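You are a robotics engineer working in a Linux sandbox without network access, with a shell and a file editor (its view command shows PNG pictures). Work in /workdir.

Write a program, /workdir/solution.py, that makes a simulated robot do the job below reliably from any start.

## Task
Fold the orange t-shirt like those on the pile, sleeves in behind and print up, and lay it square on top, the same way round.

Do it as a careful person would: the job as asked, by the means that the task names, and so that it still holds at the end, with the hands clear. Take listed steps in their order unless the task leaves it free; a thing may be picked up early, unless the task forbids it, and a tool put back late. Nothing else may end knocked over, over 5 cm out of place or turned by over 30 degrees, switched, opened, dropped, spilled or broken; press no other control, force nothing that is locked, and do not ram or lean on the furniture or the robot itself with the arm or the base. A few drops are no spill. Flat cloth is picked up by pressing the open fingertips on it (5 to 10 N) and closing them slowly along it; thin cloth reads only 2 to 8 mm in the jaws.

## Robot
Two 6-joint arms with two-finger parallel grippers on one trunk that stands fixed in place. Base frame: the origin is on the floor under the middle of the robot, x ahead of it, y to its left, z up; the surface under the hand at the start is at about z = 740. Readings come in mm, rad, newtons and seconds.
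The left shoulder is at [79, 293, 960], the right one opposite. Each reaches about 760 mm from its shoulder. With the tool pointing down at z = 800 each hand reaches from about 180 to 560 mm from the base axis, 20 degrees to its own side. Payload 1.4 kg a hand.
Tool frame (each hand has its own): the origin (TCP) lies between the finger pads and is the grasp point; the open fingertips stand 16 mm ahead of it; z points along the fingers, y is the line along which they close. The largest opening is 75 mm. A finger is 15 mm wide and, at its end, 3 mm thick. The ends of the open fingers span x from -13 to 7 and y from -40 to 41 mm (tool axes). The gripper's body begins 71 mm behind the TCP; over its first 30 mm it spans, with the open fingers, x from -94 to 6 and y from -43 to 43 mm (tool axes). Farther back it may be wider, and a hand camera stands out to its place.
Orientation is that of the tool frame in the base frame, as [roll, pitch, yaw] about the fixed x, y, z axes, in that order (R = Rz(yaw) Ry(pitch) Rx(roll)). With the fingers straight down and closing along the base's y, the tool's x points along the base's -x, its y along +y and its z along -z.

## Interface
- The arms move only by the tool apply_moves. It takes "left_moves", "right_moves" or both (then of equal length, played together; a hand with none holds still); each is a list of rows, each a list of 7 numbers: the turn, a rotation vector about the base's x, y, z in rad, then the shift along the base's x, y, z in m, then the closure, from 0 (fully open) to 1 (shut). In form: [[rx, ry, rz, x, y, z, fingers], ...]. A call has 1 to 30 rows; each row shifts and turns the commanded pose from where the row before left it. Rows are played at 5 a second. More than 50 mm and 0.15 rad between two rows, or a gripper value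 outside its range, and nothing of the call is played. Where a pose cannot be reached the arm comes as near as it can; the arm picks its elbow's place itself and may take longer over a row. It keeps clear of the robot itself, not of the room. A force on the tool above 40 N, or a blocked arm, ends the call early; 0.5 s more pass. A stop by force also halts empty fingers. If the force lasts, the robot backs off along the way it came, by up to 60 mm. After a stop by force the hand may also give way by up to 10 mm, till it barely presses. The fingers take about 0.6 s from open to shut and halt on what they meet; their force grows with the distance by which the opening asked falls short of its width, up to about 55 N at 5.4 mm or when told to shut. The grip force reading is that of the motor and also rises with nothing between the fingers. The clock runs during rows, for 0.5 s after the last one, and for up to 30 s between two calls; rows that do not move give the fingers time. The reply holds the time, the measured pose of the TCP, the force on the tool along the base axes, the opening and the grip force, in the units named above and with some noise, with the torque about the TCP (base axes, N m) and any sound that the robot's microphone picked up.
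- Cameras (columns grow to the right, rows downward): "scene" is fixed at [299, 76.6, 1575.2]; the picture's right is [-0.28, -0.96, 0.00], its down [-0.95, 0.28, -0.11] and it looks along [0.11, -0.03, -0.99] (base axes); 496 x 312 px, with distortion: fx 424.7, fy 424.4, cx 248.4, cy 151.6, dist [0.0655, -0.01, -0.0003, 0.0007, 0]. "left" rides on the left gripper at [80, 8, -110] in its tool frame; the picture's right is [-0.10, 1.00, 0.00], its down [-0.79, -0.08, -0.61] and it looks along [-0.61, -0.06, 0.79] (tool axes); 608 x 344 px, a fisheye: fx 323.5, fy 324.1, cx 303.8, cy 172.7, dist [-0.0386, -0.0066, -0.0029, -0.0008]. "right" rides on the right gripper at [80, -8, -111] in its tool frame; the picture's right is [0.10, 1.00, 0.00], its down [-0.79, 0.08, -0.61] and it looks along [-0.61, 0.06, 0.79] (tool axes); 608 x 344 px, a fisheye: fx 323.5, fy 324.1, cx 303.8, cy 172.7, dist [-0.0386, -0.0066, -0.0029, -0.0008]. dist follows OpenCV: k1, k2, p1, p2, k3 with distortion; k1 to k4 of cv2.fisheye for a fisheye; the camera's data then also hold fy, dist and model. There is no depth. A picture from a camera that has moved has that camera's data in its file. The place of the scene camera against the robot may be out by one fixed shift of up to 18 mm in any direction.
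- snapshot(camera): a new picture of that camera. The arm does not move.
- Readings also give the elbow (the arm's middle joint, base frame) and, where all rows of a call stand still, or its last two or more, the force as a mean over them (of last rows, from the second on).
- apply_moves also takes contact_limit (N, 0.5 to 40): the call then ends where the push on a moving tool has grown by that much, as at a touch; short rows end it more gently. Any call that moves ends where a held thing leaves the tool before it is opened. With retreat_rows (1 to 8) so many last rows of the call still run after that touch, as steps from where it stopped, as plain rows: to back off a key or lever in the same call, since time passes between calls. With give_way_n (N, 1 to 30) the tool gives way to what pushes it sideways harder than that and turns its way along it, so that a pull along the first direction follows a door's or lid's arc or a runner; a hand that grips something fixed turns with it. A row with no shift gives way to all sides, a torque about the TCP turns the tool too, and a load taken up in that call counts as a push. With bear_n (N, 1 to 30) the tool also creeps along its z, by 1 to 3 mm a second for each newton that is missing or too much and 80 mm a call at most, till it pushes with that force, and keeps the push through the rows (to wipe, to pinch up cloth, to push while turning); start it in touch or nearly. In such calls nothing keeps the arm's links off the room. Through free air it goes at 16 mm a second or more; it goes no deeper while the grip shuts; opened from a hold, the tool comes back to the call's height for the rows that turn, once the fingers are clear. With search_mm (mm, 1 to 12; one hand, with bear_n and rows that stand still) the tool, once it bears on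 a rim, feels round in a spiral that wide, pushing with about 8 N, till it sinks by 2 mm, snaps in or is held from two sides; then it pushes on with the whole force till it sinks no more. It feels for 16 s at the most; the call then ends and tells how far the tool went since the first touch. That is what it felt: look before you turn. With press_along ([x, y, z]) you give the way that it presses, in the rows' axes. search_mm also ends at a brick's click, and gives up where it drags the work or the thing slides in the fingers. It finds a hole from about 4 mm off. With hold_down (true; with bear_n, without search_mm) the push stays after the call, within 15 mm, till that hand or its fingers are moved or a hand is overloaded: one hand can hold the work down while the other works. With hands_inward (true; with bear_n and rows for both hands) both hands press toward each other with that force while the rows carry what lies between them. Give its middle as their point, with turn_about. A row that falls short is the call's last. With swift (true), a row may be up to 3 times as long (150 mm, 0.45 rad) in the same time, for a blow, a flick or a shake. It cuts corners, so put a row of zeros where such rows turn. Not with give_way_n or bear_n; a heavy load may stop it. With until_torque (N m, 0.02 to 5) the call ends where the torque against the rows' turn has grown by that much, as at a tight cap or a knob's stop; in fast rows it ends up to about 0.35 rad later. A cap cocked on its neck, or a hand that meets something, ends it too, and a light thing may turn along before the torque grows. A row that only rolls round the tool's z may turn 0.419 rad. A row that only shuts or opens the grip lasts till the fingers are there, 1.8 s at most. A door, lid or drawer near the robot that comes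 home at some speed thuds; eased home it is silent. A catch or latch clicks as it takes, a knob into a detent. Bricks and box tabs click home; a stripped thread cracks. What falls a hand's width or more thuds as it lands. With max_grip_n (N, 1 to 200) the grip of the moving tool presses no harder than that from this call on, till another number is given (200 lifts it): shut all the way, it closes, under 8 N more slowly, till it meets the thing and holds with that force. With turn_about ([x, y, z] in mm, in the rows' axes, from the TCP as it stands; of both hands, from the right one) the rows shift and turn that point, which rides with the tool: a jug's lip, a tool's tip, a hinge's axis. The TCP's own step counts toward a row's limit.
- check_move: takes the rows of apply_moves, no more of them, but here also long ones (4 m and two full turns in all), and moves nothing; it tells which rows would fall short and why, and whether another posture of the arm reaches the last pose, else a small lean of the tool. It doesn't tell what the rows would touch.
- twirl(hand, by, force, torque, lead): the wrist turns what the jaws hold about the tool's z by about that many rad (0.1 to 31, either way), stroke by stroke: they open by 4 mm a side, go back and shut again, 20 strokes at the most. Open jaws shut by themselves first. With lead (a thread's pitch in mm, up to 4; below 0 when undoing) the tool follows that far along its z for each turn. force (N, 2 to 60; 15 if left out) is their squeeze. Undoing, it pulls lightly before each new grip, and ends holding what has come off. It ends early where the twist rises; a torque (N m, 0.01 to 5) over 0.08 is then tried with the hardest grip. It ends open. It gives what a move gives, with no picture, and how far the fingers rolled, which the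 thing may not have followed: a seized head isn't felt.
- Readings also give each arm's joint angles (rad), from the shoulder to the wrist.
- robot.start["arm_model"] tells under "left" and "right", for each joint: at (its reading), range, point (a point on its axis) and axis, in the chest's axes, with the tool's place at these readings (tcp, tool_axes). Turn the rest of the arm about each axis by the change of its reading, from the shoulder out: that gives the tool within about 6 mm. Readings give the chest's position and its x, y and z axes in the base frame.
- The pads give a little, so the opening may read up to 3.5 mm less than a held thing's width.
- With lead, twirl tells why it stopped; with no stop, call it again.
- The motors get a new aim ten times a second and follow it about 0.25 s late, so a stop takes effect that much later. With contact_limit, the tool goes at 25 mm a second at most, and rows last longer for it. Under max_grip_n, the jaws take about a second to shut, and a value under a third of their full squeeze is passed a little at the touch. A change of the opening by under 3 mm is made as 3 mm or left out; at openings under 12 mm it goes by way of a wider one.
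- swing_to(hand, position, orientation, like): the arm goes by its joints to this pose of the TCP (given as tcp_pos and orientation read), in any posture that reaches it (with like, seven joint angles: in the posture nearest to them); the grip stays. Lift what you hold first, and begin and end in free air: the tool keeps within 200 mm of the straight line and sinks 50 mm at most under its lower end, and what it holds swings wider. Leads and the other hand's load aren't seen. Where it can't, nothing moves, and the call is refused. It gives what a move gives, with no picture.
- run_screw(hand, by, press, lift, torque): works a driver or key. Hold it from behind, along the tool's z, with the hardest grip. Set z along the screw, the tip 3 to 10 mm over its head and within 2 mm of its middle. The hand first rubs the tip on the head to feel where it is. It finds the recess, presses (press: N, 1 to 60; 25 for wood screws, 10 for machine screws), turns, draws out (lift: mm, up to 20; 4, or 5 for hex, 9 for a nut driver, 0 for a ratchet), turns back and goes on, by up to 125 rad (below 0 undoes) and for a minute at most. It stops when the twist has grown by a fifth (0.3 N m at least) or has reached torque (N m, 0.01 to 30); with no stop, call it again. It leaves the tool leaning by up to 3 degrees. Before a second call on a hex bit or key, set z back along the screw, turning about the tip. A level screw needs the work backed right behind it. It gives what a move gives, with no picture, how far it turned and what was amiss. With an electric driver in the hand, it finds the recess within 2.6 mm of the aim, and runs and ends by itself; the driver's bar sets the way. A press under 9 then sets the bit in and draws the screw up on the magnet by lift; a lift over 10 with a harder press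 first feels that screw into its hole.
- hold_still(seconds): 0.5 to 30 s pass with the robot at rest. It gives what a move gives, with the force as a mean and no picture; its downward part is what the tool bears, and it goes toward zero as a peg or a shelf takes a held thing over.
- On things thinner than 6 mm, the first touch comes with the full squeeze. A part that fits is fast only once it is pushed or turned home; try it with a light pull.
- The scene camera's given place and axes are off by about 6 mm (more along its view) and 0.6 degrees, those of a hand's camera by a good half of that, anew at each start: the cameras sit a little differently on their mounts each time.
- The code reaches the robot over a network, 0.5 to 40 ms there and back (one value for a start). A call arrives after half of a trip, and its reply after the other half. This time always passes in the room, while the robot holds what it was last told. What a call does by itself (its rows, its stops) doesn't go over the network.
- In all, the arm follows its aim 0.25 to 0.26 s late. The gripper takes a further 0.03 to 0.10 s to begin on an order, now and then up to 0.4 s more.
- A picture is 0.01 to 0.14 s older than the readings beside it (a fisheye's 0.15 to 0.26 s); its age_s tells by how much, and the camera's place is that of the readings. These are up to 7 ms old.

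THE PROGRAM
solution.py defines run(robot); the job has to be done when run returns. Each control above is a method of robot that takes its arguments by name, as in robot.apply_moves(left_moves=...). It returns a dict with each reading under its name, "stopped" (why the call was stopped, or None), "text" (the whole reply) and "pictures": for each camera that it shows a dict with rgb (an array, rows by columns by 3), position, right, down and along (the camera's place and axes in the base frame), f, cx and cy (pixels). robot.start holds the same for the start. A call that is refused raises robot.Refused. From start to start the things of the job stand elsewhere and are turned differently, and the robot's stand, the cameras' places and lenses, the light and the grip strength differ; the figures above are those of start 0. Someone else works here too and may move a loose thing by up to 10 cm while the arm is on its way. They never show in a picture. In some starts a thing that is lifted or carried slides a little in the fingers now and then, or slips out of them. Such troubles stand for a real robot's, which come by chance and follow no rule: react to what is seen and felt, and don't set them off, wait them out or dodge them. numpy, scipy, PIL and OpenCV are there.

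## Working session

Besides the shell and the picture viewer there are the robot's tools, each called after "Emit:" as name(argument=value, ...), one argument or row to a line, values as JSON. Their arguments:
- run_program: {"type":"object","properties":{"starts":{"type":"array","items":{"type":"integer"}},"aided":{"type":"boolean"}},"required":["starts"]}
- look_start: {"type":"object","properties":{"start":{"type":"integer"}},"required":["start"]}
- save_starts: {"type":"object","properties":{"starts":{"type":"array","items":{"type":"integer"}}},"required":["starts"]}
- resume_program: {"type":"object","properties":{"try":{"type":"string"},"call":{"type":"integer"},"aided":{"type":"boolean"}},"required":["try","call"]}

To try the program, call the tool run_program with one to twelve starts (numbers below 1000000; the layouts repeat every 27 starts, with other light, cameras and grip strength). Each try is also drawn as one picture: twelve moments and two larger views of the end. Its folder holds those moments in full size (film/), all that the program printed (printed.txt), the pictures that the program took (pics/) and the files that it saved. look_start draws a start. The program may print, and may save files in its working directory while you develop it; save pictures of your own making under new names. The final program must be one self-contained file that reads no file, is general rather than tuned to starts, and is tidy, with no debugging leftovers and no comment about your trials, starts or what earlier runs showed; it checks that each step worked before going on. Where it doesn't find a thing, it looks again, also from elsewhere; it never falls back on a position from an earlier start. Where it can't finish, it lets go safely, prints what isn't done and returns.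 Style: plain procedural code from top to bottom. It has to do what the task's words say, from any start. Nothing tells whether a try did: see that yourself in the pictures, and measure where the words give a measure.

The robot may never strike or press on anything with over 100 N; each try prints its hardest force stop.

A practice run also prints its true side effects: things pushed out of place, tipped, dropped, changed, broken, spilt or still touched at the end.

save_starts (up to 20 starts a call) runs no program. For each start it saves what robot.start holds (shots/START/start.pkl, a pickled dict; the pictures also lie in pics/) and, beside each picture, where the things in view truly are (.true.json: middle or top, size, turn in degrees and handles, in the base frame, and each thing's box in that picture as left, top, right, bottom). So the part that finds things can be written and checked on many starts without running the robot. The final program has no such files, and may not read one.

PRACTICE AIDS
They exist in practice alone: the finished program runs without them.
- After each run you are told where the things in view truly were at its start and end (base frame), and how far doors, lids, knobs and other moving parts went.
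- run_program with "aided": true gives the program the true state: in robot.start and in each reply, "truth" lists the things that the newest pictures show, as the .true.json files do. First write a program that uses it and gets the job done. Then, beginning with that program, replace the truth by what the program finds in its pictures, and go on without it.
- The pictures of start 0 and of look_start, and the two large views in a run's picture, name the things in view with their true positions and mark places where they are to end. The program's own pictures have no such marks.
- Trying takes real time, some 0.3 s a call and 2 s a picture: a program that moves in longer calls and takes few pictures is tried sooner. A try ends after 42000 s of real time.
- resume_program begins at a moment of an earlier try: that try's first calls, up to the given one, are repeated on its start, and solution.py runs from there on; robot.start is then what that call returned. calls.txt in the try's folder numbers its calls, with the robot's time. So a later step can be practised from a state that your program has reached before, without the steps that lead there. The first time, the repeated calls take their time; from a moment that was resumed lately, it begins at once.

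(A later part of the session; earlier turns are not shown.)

```bash
cd /workdir/dev; cat grasp.py; cat devtail.py; cat mk.sh; cat rhead.py; cat devhead.py
```

```text
# ---------------------------------------------------------------- handling cloth

def pressing(force):
    return dict(bear_n=force, press_along=[0, 0, -1])


def holds(hand):
    return state['opening'][hand] < 1 and state['reading'][hand + '_opening'] > .8


def sighted(hand, point, edges, levels):
    """A point moved onto the cloth's edges, given by their outward bearings, as the hand's camera now sees them."""
    view = look(hand)
    for edge in edges * 2:
        log('   offset', hand, edge_offset([view], point, edge, levels))  #DEV
        point = point + heading(edge) * (edge_offset([view], point, edge, levels) or 0)
    return point


def scoop(grasps, levels, inset, scene, opening=45.):
    """Take cloth by an edge or a corner, given as hand: (point, the edges' outward bearings, tool axes).

    The inner finger pins the cloth while the outer one slides in from the bare table and stands the edge up.
    Gives the points on the edge as they were last seen, and where the fingertips closed."""
    points = {hand: point for hand, (point, _, _) in grasps.items()}
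    hands, outward, tools = list(grasps), {}, {}
    for hand, (point, edges, axes) in grasps.items():
        outward[hand] = heading(bearing(axes[:, 1])) * np.sign(axes[:, 1] @ heading(np.mean(edges)))
        along_edge = np.cross(UP, outward[hand])
        along_edge *= np.sign(along_edge @ (point - arm_base(hand)))
        for tip in (point - outward[hand] * inset, point + outward[hand] * (opening / 2 - inset) + UP * 20):
            axes = reaching(hand, tip, axes, bearing(along_edge))[1]
        tools[hand] = axes

    def above(height):
        return {hand: (points[hand] + outward[hand] * (opening / 2 - inset) + UP * height, tools[hand], opening)
                for hand in hands}

    thickness = (levels[1] - levels[0]) / 2
    go({hand: (*reaching(hand, tip, axes), opening) for hand, (tip, axes, _) in above(85 + thickness).items()}, step=44)
    for repeat in range(3):
        go(above(50 + thickness))
        go(above(34 + thickness))
        if not repeat:
            check_unmoved(scene)
        points.update({hand: sighted(hand, points[hand], grasps[hand][1], levels) for hand in hands})
        go(above(12))
        go({hand: (None, None, None) for hand in hands}, rows=5, **pressing(6))
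        go({hand: (pose(hand)[0] - outward[hand] * (opening / 2 - 1), None, 0) for hand in hands}, rows=5, **pressing(6))
        for hand in hands: log('   held', hand, round((points[hand] - pose(hand)[0]) @ outward[hand]), state['reading'][hand + '_opening'])  #DEV
        hands = [hand for hand in hands if not holds(hand)]
        if not hands:
            tips = {hand: pose(hand)[0] for hand in grasps}
            go({hand: (tip + UP * 26, None, 0) for hand, tip in tips.items()})
            return points, tips
        go({hand: (pose(hand)[0] + UP * 40, None, 20) for hand in hands})
        inset += 4
    raise Trouble('the cloth could not be picked up')


def creep(shifts):
    """Push fingertips along the table, given as hand: shift. They trail their command, so go by the readings."""
    starts, ordered = {hand: pose(hand)[0] for hand in shifts}, dict.fromkeys(shifts, 0)
    lengths = {hand: np.linalg.norm(shift) for hand, shift in shifts.items()}

    def gone(hand):
        return (pose(hand)[0] - starts[hand]) @ shifts[hand] / lengths[hand]

    def push(steps):
        go({hand: (pose(hand)[0] + shifts[hand] * step / lengths[hand], None, None) for hand, step in steps.items()},
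           step=5, rows=3, **pressing(2))
        for hand, step in steps.items():
            ordered[hand] = gone(hand) if state['reading']['stopped'] else ordered[hand] + step
        log('   creep', [(h, round(gone(h)), round(ordered[h]), state['reading'][h + '_ft_force']) for h in shifts])  #DEV

    push(lengths)
    for _ in range(3):
        behind = [hand for hand in shifts if gone(hand) < lengths[hand] - 10]
        if behind:
            push(dict.fromkeys(behind, 8))
    ahead = {hand: gone(hand) + 5 - ordered[hand] for hand in shifts if ordered[hand] > gone(hand) + 7}
    if ahead:
        push(ahead)


def lying(hand, tip, toward):
    """Tool axes with one finger under the other, pointing toward a bearing as low as the wrist allows."""
    for tilt in range(LEAN, 50, -1):
        axes = within_roll(hand, tip, tool(toward - 90 * SIDE[hand], tilt, toward))
        if in_reach(hand, tip, axes):
            break
    return axes


def clasp(grasps, away, depth, scene, opening=38.):
    """Take all layers of the packet at both near corners, given as hand: (corner, its edges' bearings, tool axes).

    The tools lie low, and their lower fingers slide in along the table like spatulas. Gives where they closed."""
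    corners = {hand: corner for hand, (corner, _, _) in grasps.items()}
    lower = {hand: -opening / 2 * axes[:, 1] * np.sign(axes[2, 1]) for hand, (_, _, axes) in grasps.items()}
    closing = {hand: lower[hand] * [1, 1, 0] + CLOSE * heading(away) for hand in grasps}

    def above(height):
        return {hand: (corners[hand] - 12 * heading(away) - ASIDE * heading(edges[1]) + UP * height - lower[hand],
                       axes, opening) for hand, (_, edges, axes) in grasps.items()}

    for height in 100, 64, 48:
        go(above(height), step=44)
    check_unmoved(scene)
    corners.update({hand: sighted(hand, corner, edges, PACKET) for hand, (corner, edges, _) in grasps.items()})
    go(above(16), step=12)
    shifts = dict.fromkeys(SIDE, (12 + depth) * heading(away))
    for repeat in range(3):
        go({hand: (None, None, None) for hand in shifts}, rows=5, **pressing(6))
        shot(*SIDE)  #DEV
        creep(shifts)
        shot(*SIDE)  #DEV
        go({hand: (pose(hand)[0] + closing[hand], None, 0) for hand in shifts}, rows=5, **pressing(6))
        if any(state['reading'][hand + '_opening'] > 14 for hand in shifts):
            go({hand: (None, None, 0) for hand in shifts}, rows=4)
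        shot(*SIDE)  #DEV
        for hand in SIDE: log('   held', hand, within(np.r_[corners[hand][:2], away], pose(hand)[0]).round(), state['reading'][hand + '_opening'])  #DEV
        shifts = {hand: 14 * heading(away - 50 * side) for hand, side in SIDE.items()
                  if state['reading'][hand + '_opening'] < ALL_LAYERS}
        if not shifts or repeat == 2:
            break
        go({hand: (pose(hand)[0] - closing[hand] / 2 + UP * 12, None, opening) for hand in shifts}, rows=5)
    if not all(map(holds, SIDE)):
        raise Trouble('the cloth could not be picked up')
    return {hand: pose(hand)[0] for hand in SIDE}


def arc(start, end, top, count=12):
    """Points from start to end that climb to the height top and come down gently, so that cloth lies out flat."""
    shares = np.linspace(0, 1, count + 1)[1:]
    span = np.linalg.norm((end - start)[:2])
    points = start + shares[:, None] * (end - start)
    points[:, 2] = np.minimum(top, np.minimum(start[2] + span * shares, end[2] + .6 * span * (1 - shares)))
    return points


def carry(ways, toward=None, opening=0, rows=1):
    """Take each hand through its list of (tip, axes), leaned as its reach demands; shut fingers must keep their hold."""
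    move({hand: [(*reaching(hand, tip, axes, toward), opening) for tip, axes in way] for hand, way in ways.items()},
         step=44, rows=rows)
    if not opening and not all(map(holds, ways)):
        raise Trouble('the cloth slipped out of the fingers')


def lay_down(ways, onward, sweep, toward=None):
    """Carry cloth to the end of its way and open the fingers as they slide on, which strokes the held edge flat."""
    for part in (slice(-2), slice(-2, None)):
        carry({hand: way[part] for hand, way in ways.items()}, toward)
    if len(ways) > 1: shot(*ways); log(truth())  #DEV
    for steps in ([14 * onward, sweep * onward], [(sweep - 5) * onward + 75 * UP]):
        carry({hand: [(way[-1][0] + step, way[-1][1]) for step in steps] for hand, way in ways.items()}, toward, 28, 2)


def slide(hand, start, end, yaws=(None, None)):
    """Press the open fingertips on something flat at one point and slide it to another, turning it from yaw to yaw."""
    def bearing_down(point, yaw):
        return reaching(hand, point, tool(bearing(point - arm_base(hand)) if yaw is None else yaw))

    for height in 70, 6:
        go({hand: (*bearing_down(start + UP * height, yaws[0]), 75)}, step=44)
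    go({hand: (None, None, None)}, rows=6, **pressing(4))
    shift, lag = (end - start) * [1, 1, 0], np.zeros(3)
    start = pose(hand)[0]
    for shares in np.array_split(np.linspace(0, 1, 10)[1:], [4, 8]):
        level = start * [1, 1, 0] + UP * pose(hand)[0][2]
        way = [(*bearing_down(level + k * shift, yaws[0] and yaws[0] + k * (yaws[1] - yaws[0])), None) for k in shares]
        move({hand: way}, step=15, **pressing(4))
        lag += (way[-1][0] - pose(hand)[0]) * [1, 1, 0]
    go({hand: (pose(hand)[0] - lag + UP * 12, None, None)}, rows=2)
    tip, axes = pose(hand)
    go({hand: (*reaching(hand, tip + UP * 90, axes), None)})


def shove(hand, frames, side):
    """Push the pile by one of its sides through a list of frames, with both open fingertips low on its bottom shirt.

    Goes as far as the wrist can follow, and gives the frame reached."""
    travel = np.linalg.norm(np.diff(frames[:, :2], axis=0), axis=1).sum()
    bend = np.radians(frames[-1, 2] - frames[0, 2]) / max(travel, 150)
    along = LENGTH / 2 - 5 - side * np.clip(9000 * bend, -25, 25)
    choices = []
    for face, tilt, height in (180, 6, 6), (0, 40, 12):
        way = []
        for frame in frames:
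            toward = frame[2] - 90 * side
            tip, axes = place(frame, along, side * (WIDTH / 2 + 7), TABLE + height), tool(toward + face, tilt, toward)
            if not np.allclose(within_roll(hand, tip, axes), axes):
                break
            way.append(reaching(hand, tip, axes))
        choices.append((len(way), face, way))
    count, upright, way = max(choices, key=lambda choice: choice[:2])
    if count < 2:
        raise Trouble('the side of the pile is out of reach')
    first, last = (side * heading(frame[2] + 90) for frame in (frames[0], frames[count - 1]))
    for height in 120, 30, 2:
        go({hand: (*reaching(hand, way[0][0] + 32 * first + UP * height, way[0][1]), 75)}, step=44)
    options = pressing(2) if upright else {}
    go({hand: (None, None, None)}, rows=5, **options)
    for part in [*np.array_split(np.arange(count), 1 + count // 4), [-1]]:
        level = pose(hand)[0][2] if upright else way[0][0][2]
        move({hand: [(np.r_[way[k][0][:2], level], way[k][1], 75) for k in part]}, step=15, **options)
    shot('left', hand)  #DEV
    for height in 6, 120:
        go({hand: (*reaching(hand, way[-1][0] + 28 * last + UP * height, way[-1][1]), 75)})
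    return frames[count - 1]


def variants(robot):
    global HEM_FOLD, ASIDE
    st=layout(robot); HEM_FOLD,ASIDE={0:(380,14),4:(380,18),9:(368,14),1:(368,18),7:(368,14),13:(368,18),3:(380,14),6:(368,18),11:(368,14),8:(368,18),10:(380,14),12:(380,18)}[st]
    state.update(n=0, t0=time.time(), shots=[]); log('LAYOUT',st,HEM_FOLD,ASIDE)
def watch(pile):
    p=np.array([420,330,930.]); b=bearing(place(pile,130,0)-p)
    go({'left':(p,tool(b+15,33,b),75)},step=44)
def final(pile,name='final'):
    v=look_at('right',place(pile,105,0,800),pile[2]); T=truth(); P=truth('folded orange t-shirt'); log(T)
    c=place(pile,115,0)[:2]; t=top_view(v,c-200,(400,400),1,800); t=cv2.warpAffine(t,cv2.getRotationMatrix2D((200,200),-pile[2],1),(400,400))
    cv2.rectangle(t,(200-95,200-115),(200+94,200+114),(0,255,0),1); cv2.imwrite(name+'.png',t[30:370,40:360][::-1,::-1,::-1])
    seen=pile
    if P:
        tp=np.r_[place(np.r_[P['centre'][:2],P['yaw']+90],-114.5,0)[:2],P['yaw']+90]; log('PILE now in seen frame',within(pile,tp[:2]).round(),round(tp[2]-pile[2],1),P['centre'][2]); pile=tp
    if T: log('RESULT corners',within(pile,np.array(T['corners'])).round().astype(int).tolist(),'own',within(pile,np.array(T['own_corners'])).round().astype(int).tolist(),'neck',within(pile,np.array(T['neck'])).round(),'top',T['top_z'])
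    look_at('right',place(seen,105,0,800),seen[2]-80,330)
cd /workdir/dev; cat devhead.py "$@" > ../solution.py; python3 -m py_compile ../solution.py


def resume(robot, pkl):
    d = pickle.load(open(pkl, 'rb'))
    state.update(robot=robot, reading=robot.start, error=d['error'], opening={h: 75 for h in SIDE}, tints={c: [] for c in SPREAD}, n=d['n'], t0=time.time(), shirt=d['frame'], pile=d['pile'], shots=[])
    return d
def observe(target, p, hand='left', tilt=33):
    p = np.array(p, float); b = bearing(target - p)
    go({hand: (p, tool(b, tilt, b), 75)}, step=44)
def shot(*cams):
    for c in cams:
        v = look(c); state.setdefault('shots', []).append(cv2.resize(v['rgb'][:, 80:524], (310, 240), interpolation=cv2.INTER_AREA) if c == 'left' else cv2.resize(v['rgb'][:, 80:524], (310, 240), interpolation=cv2.INTER_AREA) if c == 'right' else cv2.resize(v['rgb'][10:250, 130:440], (310, 240)))
    S = state['shots'] + [np.zeros((240, 310, 3), np.uint8)] * (-len(state['shots']) % 6)
    cv2.imwrite('seq.png', np.vstack([np.hstack(S[k:k + 6]) for k in range(0, len(S), 6)])[..., ::-1])
import time, pickle, os, sys
import numpy as np
np.set_printoptions(precision=1, suppress=True, linewidth=200)
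CENTRES={0:(529,-1),1:(456,-15),2:(508,68),3:(475,-42),4:(440,63),5:(528,-52),6:(473,43),7:(524,19),8:(449,44),9:(486,3),10:(513,11),11:(453,130),12:(496,42),13:(438,-129)}
def log(*a):
    with open('log.txt','a') as f: print(*a,file=f)
def trace(at,part):
    r=state['reading']; state['n']+=1
    nm=[sys._getframe(k).f_code.co_name for k in (2,3,4)]; nm=[x for x in nm if x not in ('go','carry')][0]
    out=f" c{state['n']} {nm} t={r['clock']:.0f}/{time.time()-state['t0']:.0f}"
    for h in part:
        p,R=pose(h); q,Q,w=at[h]
        out+=f" |{h[0]} {np.round(p).astype(int)} e={np.round(p-q).astype(int)} re={np.degrees(Rotation.from_matrix(R@Q.T).magnitude()):.0f} tilt={np.degrees(np.arccos(min(1,-R[2,2]))):.0f} op={r[h+'_opening']}"
    log(out)
    for l in r['text'].split('\n'):
        if 'joints allow' not in l and 'so far' not in l and (':' not in l[:45] or 'reach' in l or 'stop' in l or 'sound' in l): log('   !!',l.replace('out of reach, approached as far as the arm can','OOR')[:200])
def truth(name='orange t-shirt'):
    t=[x for x in (state.get('truth') or []) if x['name']==name]
    return max(t,key=lambda x:x['centre'][2]) if t else None
def layout(robot):
    T=[x for x in robot.start['truth'] if x['name']=='orange t-shirt'][0]
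    return min(CENTRES,key=lambda k:np.hypot(*(np.array(CENTRES[k])-T['centre'][:2])))
def plan_picture(name,views,corner=(130,-380),shape=(640,760),cell=1.,z=743):
    ims=[top_view(v,corner,shape,cell,z)[::-1,::-1] for v in views]
    cv2.imwrite(name+'.png',np.hstack(ims)[...,::-1])
def keep(name,**kw):
    pickle.dump(dict(error=state['error'],opening=state['opening'],n=state['n'],**kw),open(name+'.pkl','wb'))
    log('KEEP',name,'call',state['n'])
```

```bash
cd /workdir/dev; cat main.py
```

```text
# ---------------------------------------------------------------- finding the shirt and the pile

DEPTH, LEAN, ASIDE, CLOSE, BACK, DROP, SPREAD_OUT, ALL_LAYERS, RISE = 28, 61, 16, 14, -4, 28, 2, 4, .2


def survey():
    """Find the open shirt and, from its outline in several views, the errors of the arms and cameras."""
    state['error'] = {name: np.zeros(len(spread)) for name, spread in SPREAD.items()}
    views = [look(hand) for hand in SIDE]
    park()
    views.append(look('scene'))
    shirt = match_outline(views, SHIRT, np.array([260., 0, 0]), FLAT, reach=400, spin=180)
    shirt = fit_outline(views[-1:], SHIRT, shirt, FLAT, ['scene'], (30, 15, 8))[0]
    log('coarse', shirt)  #DEV
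    for along, across, z, yaw in (60, 210, 900, 15), (230, 180, 890, -80), (300, 280, 815, 0), (50, 190, 815, 75):
        goals = {}
        for hand, side in SIDE.items():
            tip = place(shirt, along, side * across, z)
            tip[0] = max(tip[0], 290)
            goals[hand] = (*reaching(hand, tip, tool(free_yaw(hand, tip, shirt[2] + side * yaw, 100))), 75)
        go(goals, step=44)
        rest()
        views += [look(hand) for hand in SIDE]
    state['shirt'], share = fit_outline(views, SHIRT, shirt, FLAT, list(SPREAD), (60, 30, 15, 8))
    log('survey', state['shirt'], share, state['error'])  #DEV
    park()
    if share < .8:
        raise Trouble('the views of the shirt do not agree')


def find_pile():
    """Find the pile's top shirt; its frame has the origin in the middle of the fold edge."""
    stations = [place(state['pile'], 100, 0, PILE_TOP)] if 'pile' in state else []
    stations += [np.array([x, y * side, PILE_TOP]) for x, y in ((400, 430), (300, 380), (300, 560), (540, 450))
                 for side in (-1, 1)]
    extra = 20 * state.get('laid', 0)
    for station in stations:
        hand = HAND[np.sign(station[1])]
        pile, fits = find_print(look_at(hand, station, 0), station + UP * extra, 240), []
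        while pile is not None and len(fits) < 3:
            middle = place(pile, 100, 0, PILE_TOP + extra)
            view = look_at(hand, middle, pile[2])
            pile = find_print(view, middle)
            if pile is not None:
                pile, share = fit_outline([view], FOLDED, pile, PILE + [0, extra])
                log('pile', pile, share)  #DEV
                fits.append((share, pile))
                if share > .9 or extra:
                    break
        park([hand])
        share, pile = max(fits, key=lambda fit: fit[0], default=(0, None))
        if share > .5 - extra / 60:
            state['pile'] = pile
            return
    raise Trouble('the pile was not found')


# ---------------------------------------------------------------- folding

def sticking_out(view, shirt, side):
    """The (along, across) of the edge points on one side of the shirt that lie well beyond its fold line."""
    points = seen_edges([view], shirt, STRIP)[0] * [1, side]
    limit = np.interp(points[:, 0], [-20, 0, 220, 247, 341, 453, 473], [0, 185, 185, 225, 280, 100, 0])
    return points[(points[:, 1] > SIDE_FOLD + 35) & (points[:, 1] < limit)]


def fold_side(side):
    """Turn one side of the shirt, with its sleeve, in over the back."""
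    hand, done = HAND[side], state['folded']
    scene = look('scene')
    outline = np.clip(SHIRT, [0, -WIDTH / 2 if -1 in done else -np.inf], [np.inf, WIDTH / 2 if 1 in done else np.inf])
    shirt = match_outline([scene], outline, state['shirt'], FLAT)
    shirt = state['shirt'] = fit_outline([scene], SHIRT, shirt, FLAT)[0]
    log('refit', shirt)  #DEV
    along, across = state.get(('flap', side), (324, 248))
    inward = shirt[2] - 90 * side
    grasp = place(shirt, along, side * across), [inward + 180], tool(shirt[2], 5, inward)
    start = scoop({hand: grasp}, FLAT, 20, scene)[1][hand]
    along, across = within(shirt, start)
    end = place(shirt, along, 2 * side * SIDE_FOLD - across, start[2] + 24 + 5 * len(done))
    way = [(tip, tool(shirt[2])) for tip in arc(start + UP * 24, end, start[2] + 65)]
    try:
        lay_down({hand: way}, heading(inward), 45, shirt[2])
    except Trouble as trouble:
        print('While folding a side:', trouble)
        let_go()
    park([hand])
    scene = look('scene')
    plan_picture('step%d' % (len(done) + 1), [scene]); log(truth())  #DEV
    points = sticking_out(scene, shirt, side)
    if len(points) > 10:
        along = np.clip(points[points[:, 1].argmax(), 0], 30, 324)
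        state['flap', side] = along, points[np.argsort(abs(points[:, 0] - along))[:6], 1].max()
        raise Trouble('a side of the shirt still sticks out')
    done.append(side)


def find_corner(views, guess, forward, side, levels):
    """A near corner of cloth that stretches away along the bearing forward, and its two edges' outward bearings."""
    corner, edges = guess, [forward + 180 * side, forward + 90 * side]
    for edge, other in edges, edges[::-1]:
        corner = corner + heading(edge) * (edge_offset(views, corner - 28 * heading(other), edge, levels) or 0)
    return corner, edges


def turning(path, first, last):
    """The points of a path, each with tool axes that turn evenly from first to last."""
    spin = Rotation.from_matrix(last @ first.T).as_rotvec()
    return [(tip, cv2.Rodrigues(spin * (k + 1) / len(path))[0] @ first) for k, tip in enumerate(path)]


def fold_half():
    """Take the hem by both corners, draw the shirt within reach and lay the hem up to the collar."""
    views = look_over(state['shirt'], 220)
    plan_picture('strip', views)  #DEV
    strip, length, width = measure(views, state['shirt'], 440, WIDTH, STRIP)
    state['shirt'] = strip
    keep('sides', frame=strip)  #DEV
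    if length < 380:
        raise Trouble('the shirt does not lie flat')
    grasps = {}
    for hand, side in SIDE.items():
        corner, edges = find_corner(views, place(strip, 0, side * width / 2), strip[2], side, STRIP)
        yaw = free_yaw(hand, corner, strip[2] + 45 * side)
        grasps[hand] = corner, edges, lean(tool(yaw, 6, yaw - 90 * side), 24, yaw + 180)
    corners, tips = scoop(grasps, STRIP, 28, views[-1])

    forward = heading(strip[2])
    hem = within(strip, list(corners.values()))[:, 0].mean()
    (left_along, left_across), (right_along, right_across) = within(strip, [tips['left'], tips['right']])
    pull = max(0, (min(tip[0] for tip in tips.values()) - 235) / forward[0])
    reach = 2 * hem + HEM_FOLD - (left_along + right_along) / 2 - pull
    log('hem', hem, left_along, left_across, right_along, right_across, 'pull', pull)  #DEV
    starts, ways = {}, {}
    for hand, side in SIDE.items():
        start, axes = starts[hand] = tips[hand] - pull * forward + UP * 14, pose(hand)[1]
        end = place(strip, reach, side * (left_across - right_across) / 2, tips[hand][2] + 34)
        last = tool(free_yaw(hand, end, strip[2] + 80 * side), 22, strip[2] - 90 * side)
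        ways[hand] = turning(arc(start, end, tips[hand][2] + 130, 14), axes, last)
    carry({hand: [start] for hand, start in starts.items()})
    state['shirt'] = np.r_[place(strip, hem - pull, 0)[:2], strip[2]]
    try:
        lay_down(ways, forward, 38)
    except Trouble:
        back = {hand: [(tip, axes) for tip in arc(pose(hand)[0], start, start[2] + 90)]
                for hand, (start, axes) in starts.items() if holds(hand)}
        if back:
            lay_down(back, -forward, 20)
        raise
    park()
    state['shirt'] = np.r_[place(state['shirt'], 215, 0)[:2], strip[2]]


# ---------------------------------------------------------------- laying the shirt on the pile

def find_packet():
    """Measure the folded shirt. Gives its length, its width and the views of it."""
    views = look_over(state['shirt'], LENGTH / 2)
    plan_picture('packet' if abs(wrapped(state['shirt'][2])) < 90 else 'turned', views, corner=place(state['shirt'], 115, 0)[:2] - 200, shape=(400, 400), z=752); log(truth())  #DEV
    packet, length, width = measure(views, state['shirt'], LENGTH, WIDTH, PACKET)
    keep('half' if abs(wrapped(packet[2])) < 90 else 'turned', frame=packet, pile=state['pile'], home=state.get('home'), length=length, width=width)  #DEV
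    if abs(length - LENGTH) > 2 * TOLERANCE or abs(width - WIDTH) > 2 * TOLERANCE:
        raise Trouble('the folded shirt is not the right size')
    state['shirt'] = packet
    return length, width, views


def turn_round():
    """Slide the packet away from the pile's side of the table and turn it till its fold edge is the far one."""
    side = -int(np.sign(state['pile'][1]))
    hand, spot, goal = HAND[side], np.array([525., 165. * side, PACKET[1]]), 180 + 20 * side
    for _ in range(5):
        length = find_packet()[0]
        packet = state['shirt']
        middle = place(packet, length / 2, 0, PACKET[1])
        shift, spin = spot - middle, wrapped(goal - packet[2])
        if np.linalg.norm(shift) > 32:
            lead = 45 * shift / np.linalg.norm(shift)
            slide(hand, middle + lead, spot + lead)
            state['shirt'] = packet + shift
        elif abs(spin) > 13:
            arm, stroke = bearing(spot - arm_base(hand)), spin * 1.08
            slide(hand, middle, spot, (arm - stroke / 2, arm + stroke / 2))
            state['shirt'] = np.r_[(spot - length / 2 * heading(goal))[:2], goal]
        else:
            return
    raise Trouble('the folded shirt could not be turned round')


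def push_pile(goal, tolerance):
    """Push the pile sideways along a gentle curve till its middle and yaw are those of the goal."""
    hand = HAND[np.sign(state['home'][1])]
    for _ in range(4):
        pile = state['pile']
        (along, across), yaw = within(goal, place(pile, LENGTH / 2, 0)), wrapped(pile[2] - goal[2])
        log('PILE error', round(along), round(across), round(yaw, 1))  #DEV
        if abs(across) < tolerance:
            return
        slope = -np.tan(np.radians(np.clip(yaw, -50, 50))) * across
        beyond = along - slope / 2 - np.clip(along - slope / 2, -across ** 2 / 2000, across ** 2 / 2000)
        curve = BPoly(np.array([along, along - slope / 3, beyond, beyond])[:, None], [0, 1])
        frames = []
        for share in np.linspace(0, 1, 3 + int(abs(across) / 25)):
            yaw = goal[2] + np.degrees(np.arctan(curve(share, 1) / across))
            middle = place(goal, curve(share), (1 - share) * across)
            frames.append(np.r_[(middle - LENGTH / 2 * heading(yaw))[:2], yaw])
        state['pile'] = shove(hand, np.array(frames), np.sign(across))
        find_pile()
    raise Trouble('the pile does not slide as it should')


def fetch_pile():
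    """Push the pile in along an arc till it lies beside the packet, where both hands reach over it."""
    if 'home' not in state:
        find_pile()
        state['home'] = np.r_[place(state['pile'], LENGTH / 2, 0)[:2], state['pile'][2]]
    home, side, goals = state['home'], np.sign(state['home'][1]), []
    for yaw in -side * np.arange(-31, 36, 2):
        y = side * (LENGTH / 2 * abs(heading(yaw)[1]) + WIDTH / 2 * heading(yaw)[0] + 5)
        x = home[0] - (y - home[1]) * np.tan(np.radians(yaw + home[2]) / 2)
        sharpness = np.radians(abs(yaw - home[2])) / max(abs(y - home[1]), 50)
        goals.append((max(2 * (405 - x), x - 405) + 2e4 * sharpness + .5 * side * yaw, x, y, yaw))
    log('fetch', home, np.array(min(goals)))  #DEV
    push_pile(np.array(min(goals)[1:]), 25)


def lay_on_pile():
    """Lift the packet by both corners of its open end till it hangs, and lay it out on the pile with the print up."""
    length, width, views = find_packet()
    packet, pile = state['shirt'], state['pile']
    away = wrapped(packet[2] + 180)
    swerve = np.sign(packet[1]) * np.clip(30 - abs(away), 0, 12)    # spares the wrist on the packet's side
    grasps = {}
    for hand, side in SIDE.items():
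        corner, edges = find_corner(views, place(packet, length - 12, -side * width / 2), away, side, PACKET)
        grasps[hand] = corner, edges, lying(hand, corner + UP * 10, away + swerve - 30 * side)
    depth = np.clip(DEPTH + 2 * (length - 217), 22, 42)      # the longer the packet, the farther back its hem
    log('depth', depth)  #DEV
    tips = clasp(grasps, away, depth, views[-1])

    ways, apart = {}, within(packet, tips['right'])[1] - within(packet, tips['left'])[1]
    for hand, side in SIDE.items():
        along, across = within(packet, tips[hand])[0], side * (apart / 2 + SPREAD_OUT)
        log('pinch', hand, within(packet, tips[hand]).round())  #DEV
        hanging = PILE_TOP + along + 25
        stations = [tips[hand], place(packet, along, -across, hanging),
                    place(pile, -40, across, hanging), place(pile, along - BACK - 35, across, PILE_TOP + DROP + 6)]
        tools = [pose(hand)[1]] + [tool(yaw - 90 * side, 26, yaw - 90 * side) for yaw in (away, pile[2], pile[2])]
        ways[hand] = [step for k in range(3)
                      for step in turning(np.linspace(*stations[k:k + 2], 13)[1:], *tools[k:k + 2])]
        ways[hand] += [(place(pile, along - BACK - short, across, PILE_TOP + DROP), tools[-1]) for short in (24, 12, 0)]
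    carry({hand: way[:24] for hand, way in ways.items()})
    rest()
    shot('left', 'right', 'scene'); log(truth())  #DEV
    lay_down({hand: way[24:] for hand, way in ways.items()}, heading(pile[2]) + RISE * UP, 45)
    park()
    final(pile, 'laid')  #DEV


def return_pile():
    """Push the pile back to where it stood."""
    state['laid'] = True
    push_pile(state['home'], 25)
    final(state['pile'])  #DEV


def check_pile():
    """Make sure that the shirt on top shows its print in the middle and keeps to the pile's edges."""
    pile = state['pile']
    middle = place(pile, 100, 0, PILE_TOP + 20)
    view = look_at(HAND[np.sign(pile[1])], middle, pile[2])
    park()
    top = find_print(view, middle)
    log('CHECK print', None if top is None else (within(pile, place(top, FLOWER, 0)) - [FLOWER, 0], wrapped(top[2] - pile[2])))  #DEV
    if top is None or abs(wrapped(top[2] - pile[2])) > 30:
        raise Trouble('its print does not show the right way round')
    if abs(within(pile, place(top, FLOWER, 0)) - [FLOWER, 0]).max() > TOLERANCE:
        raise Trouble('it does not lie square on the pile')


def run(robot):
    state.update(robot=robot, reading=robot.start, folded=[], tints={camera: [] for camera in SPREAD},
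                 opening={hand: robot.start[hand + '_opening'] for hand in SIDE})
    variants(robot)  #DEV
    steps = [('finding the shirt', survey), ('finding the pile', find_pile),
             ('folding in the right side', lambda: fold_side(-1)), ('folding in the left side', lambda: fold_side(1)),
             ('folding the shirt in half', fold_half), ('turning the shirt round', turn_round),
             ('drawing the pile near', fetch_pile), ('laying the shirt on the pile', lay_on_pile),
             ('putting the pile back', return_pile), ('leaving the shirt square on the pile', check_pile)]
    for number, (name, step) in enumerate(steps):
        for _ in range(3):
            try:
                log('STEP', name)  #DEV
                step()
                break
            except (Trouble, robot.Refused) as trouble:
                print(f'Trouble in {name}: {trouble}')
                log('TROUBLE', trouble)  #DEV
                let_go()
        else:
            print('Not done:', ', '.join(name for name, _ in steps[number:]))
            return
    print('The shirt lies folded on the pile.')
```

```bash
cd /workdir/dev; diff old35/grasp.py grasp.py; diff old35/main.py main.py; diff old35/core.py core.py; cat dry.py; grep -h "shove" ../runs/035_start192/log.txt | tail -30
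```

```text
63,65c63,66
< def creep(direction, distance):
<     """Push both hands' fingertips along the table. They trail their command, so go by the readings, then ease off."""
<     starts, ordered = {hand: pose(hand)[0] for hand in SIDE}, dict.fromkeys(SIDE, 0)
---
> def creep(shifts):
>     """Push fingertips along the table, given as hand: shift. They trail their command, so go by the readings."""
>     starts, ordered = {hand: pose(hand)[0] for hand in shifts}, dict.fromkeys(shifts, 0)
>     lengths = {hand: np.linalg.norm(shift) for hand, shift in shifts.items()}
68c69
<         return (pose(hand)[0] - starts[hand]) @ direction
---
>         return (pose(hand)[0] - starts[hand]) @ shifts[hand] / lengths[hand]
71c72
<         go({hand: (pose(hand)[0] + step * direction, None, None) for hand, step in steps.items()},
---
>         go({hand: (pose(hand)[0] + shifts[hand] * step / lengths[hand], None, None) for hand, step in steps.items()},
75c76
<         log('   creep', [(h, round(gone(h)), round(ordered[h]), state['reading'][h + '_ft_force']) for h in SIDE])  #DEV
---
>         log('   creep', [(h, round(gone(h)), round(ordered[h]), state['reading'][h + '_ft_force']) for h in shifts])  #DEV
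77c78
<     push(dict.fromkeys(SIDE, distance))
---
>     push(lengths)
79c80
<         behind = [hand for hand in SIDE if gone(hand) < distance - 10]
---
>         behind = [hand for hand in shifts if gone(hand) < lengths[hand] - 10]
82c83,94
<     push({hand: min(0, gone(hand) + 5 - ordered[hand]) for hand in SIDE})
---
>     ahead = {hand: gone(hand) + 5 - ordered[hand] for hand in shifts if ordered[hand] > gone(hand) + 7}
>     if ahead:
>         push(ahead)
> 
> 
> def lying(hand, tip, toward):
>     """Tool axes with one finger under the other, pointing toward a bearing as low as the wrist allows."""
>     for tilt in range(LEAN, 50, -1):
>         axes = within_roll(hand, tip, tool(toward - 90 * SIDE[hand], tilt, toward))
>         if in_reach(hand, tip, axes):
>             break
>     return axes
90a103
>     closing = {hand: lower[hand] * [1, 1, 0] + CLOSE * heading(away) for hand in grasps}
101,108c114,129
<     go({hand: (None, None, None) for hand in SIDE}, rows=5, **pressing(6))
<     shot(*SIDE)  #DEV
<     creep(heading(away), 12 + depth)
<     shot(*SIDE)  #DEV
<     go({hand: (pose(hand)[0] + lower[hand] * [1, 1, 0] + CLOSE * heading(away), None, 0) for hand in SIDE},
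<        rows=5, **pressing(6))
<     shot(*SIDE)  #DEV
<     for hand in SIDE: log('   held', hand, within(np.r_[corners[hand][:2], away], pose(hand)[0]).round(), state['reading'][hand + '_opening'])  #DEV
---
>     shifts = dict.fromkeys(SIDE, (12 + depth) * heading(away))
>     for repeat in range(3):
>         go({hand: (None, None, None) for hand in shifts}, rows=5, **pressing(6))
>         shot(*SIDE)  #DEV
>         creep(shifts)
>         shot(*SIDE)  #DEV
>         go({hand: (pose(hand)[0] + closing[hand], None, 0) for hand in shifts}, rows=5, **pressing(6))
>         if any(state['reading'][hand + '_opening'] > 14 for hand in shifts):
>             go({hand: (None, None, 0) for hand in shifts}, rows=4)
>         shot(*SIDE)  #DEV
>         for hand in SIDE: log('   held', hand, within(np.r_[corners[hand][:2], away], pose(hand)[0]).round(), state['reading'][hand + '_opening'])  #DEV
>         shifts = {hand: 14 * heading(away - 50 * side) for hand, side in SIDE.items()
>                   if state['reading'][hand + '_opening'] < ALL_LAYERS}
>         if not shifts or repeat == 2:
>             break
>         go({hand: (pose(hand)[0] - closing[hand] / 2 + UP * 12, None, opening) for hand in shifts}, rows=5)
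167,168c188,189
<     ways = []
<     for face, tilt in (180, 6), (0, 40):
---
>     choices = []
>     for face, tilt, height in (180, 6, 6), (0, 40, 12):
172c193
<             tip, axes = place(frame, along, side * (WIDTH / 2 + 7), TABLE + 10), tool(toward + face, tilt, toward)
---
>             tip, axes = place(frame, along, side * (WIDTH / 2 + 7), TABLE + height), tool(toward + face, tilt, toward)
175,178c196,199
<             way.append((*reaching(hand, tip, axes), 75))
<         ways.append(way)
<     way = max(ways, key=len)
<     if len(way) < 2:
---
>             way.append(reaching(hand, tip, axes))
>         choices.append((len(way), face, way))
>     count, upright, way = max(choices, key=lambda choice: choice[:2])
>     if count < 2:
180,181c201,202
<     first, last = (side * heading(frame[2] + 90) for frame in (frames[0], frames[len(way) - 1]))
<     for height in 120, 30, 0:
---
>     first, last = (side * heading(frame[2] + 90) for frame in (frames[0], frames[count - 1]))
>     for height in 120, 30, 2:
183,185c204,208
<     for part in np.array_split(np.arange(len(way)), 1 + len(way) // 4):
<         move({hand: [way[k] for k in part]}, step=15)
<     go({hand: way[-1]})
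---
>     options = pressing(2) if upright else {}
>     go({hand: (None, None, None)}, rows=5, **options)
>     for part in [*np.array_split(np.arange(count), 1 + count // 4), [-1]]:
>         level = pose(hand)[0][2] if upright else way[0][0][2]
>         move({hand: [(np.r_[way[k][0][:2], level], way[k][1], 75) for k in part]}, step=15, **options)
187c210
<     for height in 0, 120:
---
>     for height in 6, 120:
189c212
<     return frames[len(way) - 1]
---
>     return frames[count - 1]
5c5
< DEPTH, LEAN, ASIDE, CLOSE, BACK, DROP, SPREAD_OUT = 8, 56, 8, 14, 2, 28, 3
---
> DEPTH, LEAN, ASIDE, CLOSE, BACK, DROP, SPREAD_OUT, ALL_LAYERS, RISE = 28, 61, 16, 14, -4, 28, 2, 4, .2
173c173
<     hand, spot, goal = HAND[side], np.array([525., 165. * side, PACKET[1]]), 180 + 16 * side
---
>     hand, spot, goal = HAND[side], np.array([525., 165. * side, PACKET[1]]), 180 + 20 * side
183c183
<         elif abs(spin) > 14:
---
>         elif abs(spin) > 13:
233a234
>     swerve = np.sign(packet[1]) * np.clip(30 - abs(away), 0, 12)    # spares the wrist on the packet's side
237,239c238,239
<         yaw = free_yaw(hand, corner, away - 118 * side, 108)
<         grasps[hand] = corner, edges, tool(yaw, LEAN, yaw + 90 * side)
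<     depth = np.clip(DEPTH + 2.3 * (length - 211), 15, 36)      # the longer the packet, the farther back its hem
---
>         grasps[hand] = corner, edges, lying(hand, corner + UP * 10, away + swerve - 30 * side)
>     depth = np.clip(DEPTH + 2 * (length - 217), 22, 42)      # the longer the packet, the farther back its hem
257c257
<     lay_down({hand: way[24:] for hand, way in ways.items()}, heading(pile[2]), 45)
---
>     lay_down({hand: way[24:] for hand, way in ways.items()}, heading(pile[2]) + RISE * UP, 45)
137,139c137,140
<     points, _ = joints(hand, *as_read(hand, tip, axes))
<     wrist_bend = (points[3] - points[2]) @ (points[4] - points[3]) / (252.2 * 74)
<     return np.linalg.norm(points[3] - points[1]) < 494 and wrist_bend > -.14
---
>     points, directions = joints(hand, *as_read(hand, tip, axes))
>     forearm, link = np.diff(points[2:5], axis=0)
>     wrist_bend = np.degrees(np.arctan2(np.cross(link, forearm) @ directions[1], forearm @ link))
>     return np.linalg.norm(points[3] - points[1]) < 494 and -98 < wrist_bend < 70
from fake import *
open('log.txt','w')
for st in map(int,sys.argv[1:]):
    R=Fake(st); R.Refused=KeyError; d=pickle.load(open(f'/workdir/runs/009_start{st}/survey.pkl','rb')); frame=d['frame']; S.log('=====',st); S.state.clear()
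    pile=pickle.load(open(f'/workdir/runs/011_start{st}/half.pkl','rb'))['pile']
    S.layout=lambda r:st; S.match_outline=lambda v,o,g,*a,**k:frame if k.get('spin') else g
    S.fit_outline=lambda v,o,f,*a,**k:(f,1.); S.find_pile=lambda:S.state.setdefault('pile',pile)
    S.find_print=lambda v,near,*a:S.state['pile']; S.final=lambda *a:0; S.shot=lambda *a:0; S.plan_picture=lambda *a,**k:0
    S.run(R)
 c141 shove t=181/1798 |r [ 423 -593  869] e=[-2  0 -1] re=0 tilt=6 op=75.1
 c142 shove t=182/1799 |r [ 425 -593  781] e=[0 0 1] re=1 tilt=7 op=75.1
 c143 shove t=183/1801 |r [ 429 -598  752] e=[ 3 -4  2] re=1 tilt=6 op=75.1
 c144 shove t=185/1808 |r [ 454 -489  740] e=[ -4  -4 -10] re=1 tilt=5 op=75.1
 c145 shove t=188/1816 |r [ 475 -386  749] e=[-1  1 -1] re=0 tilt=6 op=75.1
 c146 shove t=190/1824 |r [ 479 -292  754] e=[4 0 4] re=1 tilt=6 op=75.1
 c147 shove t=192/1830 |r [ 462 -223  747] e=[-1  1 -3] re=1 tilt=6 op=75.1
 c148 shove t=192/1832 |r [ 461 -223  749] e=[-2  1 -1] re=0 tilt=6 op=75.1
 c151 shove t=193/1837 |r [ 475 -244  761] e=[ 2  5 11] re=1 tilt=6 op=75.1
 c152 shove t=194/1839 |r [ 472 -248  858] e=[ -2   1 -12] re=2 tilt=7 op=75.1
 c209 shove t=264/2631 |r [356 -15 865] e=[-1  0 -5] re=2 tilt=6 op=75.1
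 c210 shove t=265/2633 |r [362  -9 791] e=[ 5  5 11] re=2 tilt=6 op=75.1
 c211 shove t=266/2634 |r [355 -15 747] e=[-2  0 -3] re=0 tilt=6 op=75.1
 c212 shove t=268/2677 |r [ 409 -108  740] e=[ -6   4 -10] re=1 tilt=6 op=75.1
 c213 shove t=270/2733 |r [ 458 -203  753] e=[1 1 3] re=0 tilt=6 op=75.1
 c214 shove t=272/2782 |r [ 481 -297  758] e=[ 4 -1  8] re=1 tilt=6 op=75.1
 c215 shove t=274/2815 |r [ 484 -356  757] e=[6 8 7] re=1 tilt=5 op=75.1
 c216 shove t=275/2828 |r [ 485 -357  757] e=[6 7 7] re=1 tilt=5 op=75.1
 c219 shove t=276/2847 |r [ 485 -356  757] e=[  0 -19   7] re=2 tilt=8 op=75.1
 c220 shove t=277/2865 |r [ 470 -341  840] e=[-15  -4 -30] re=4 tilt=8 op=75.1
```

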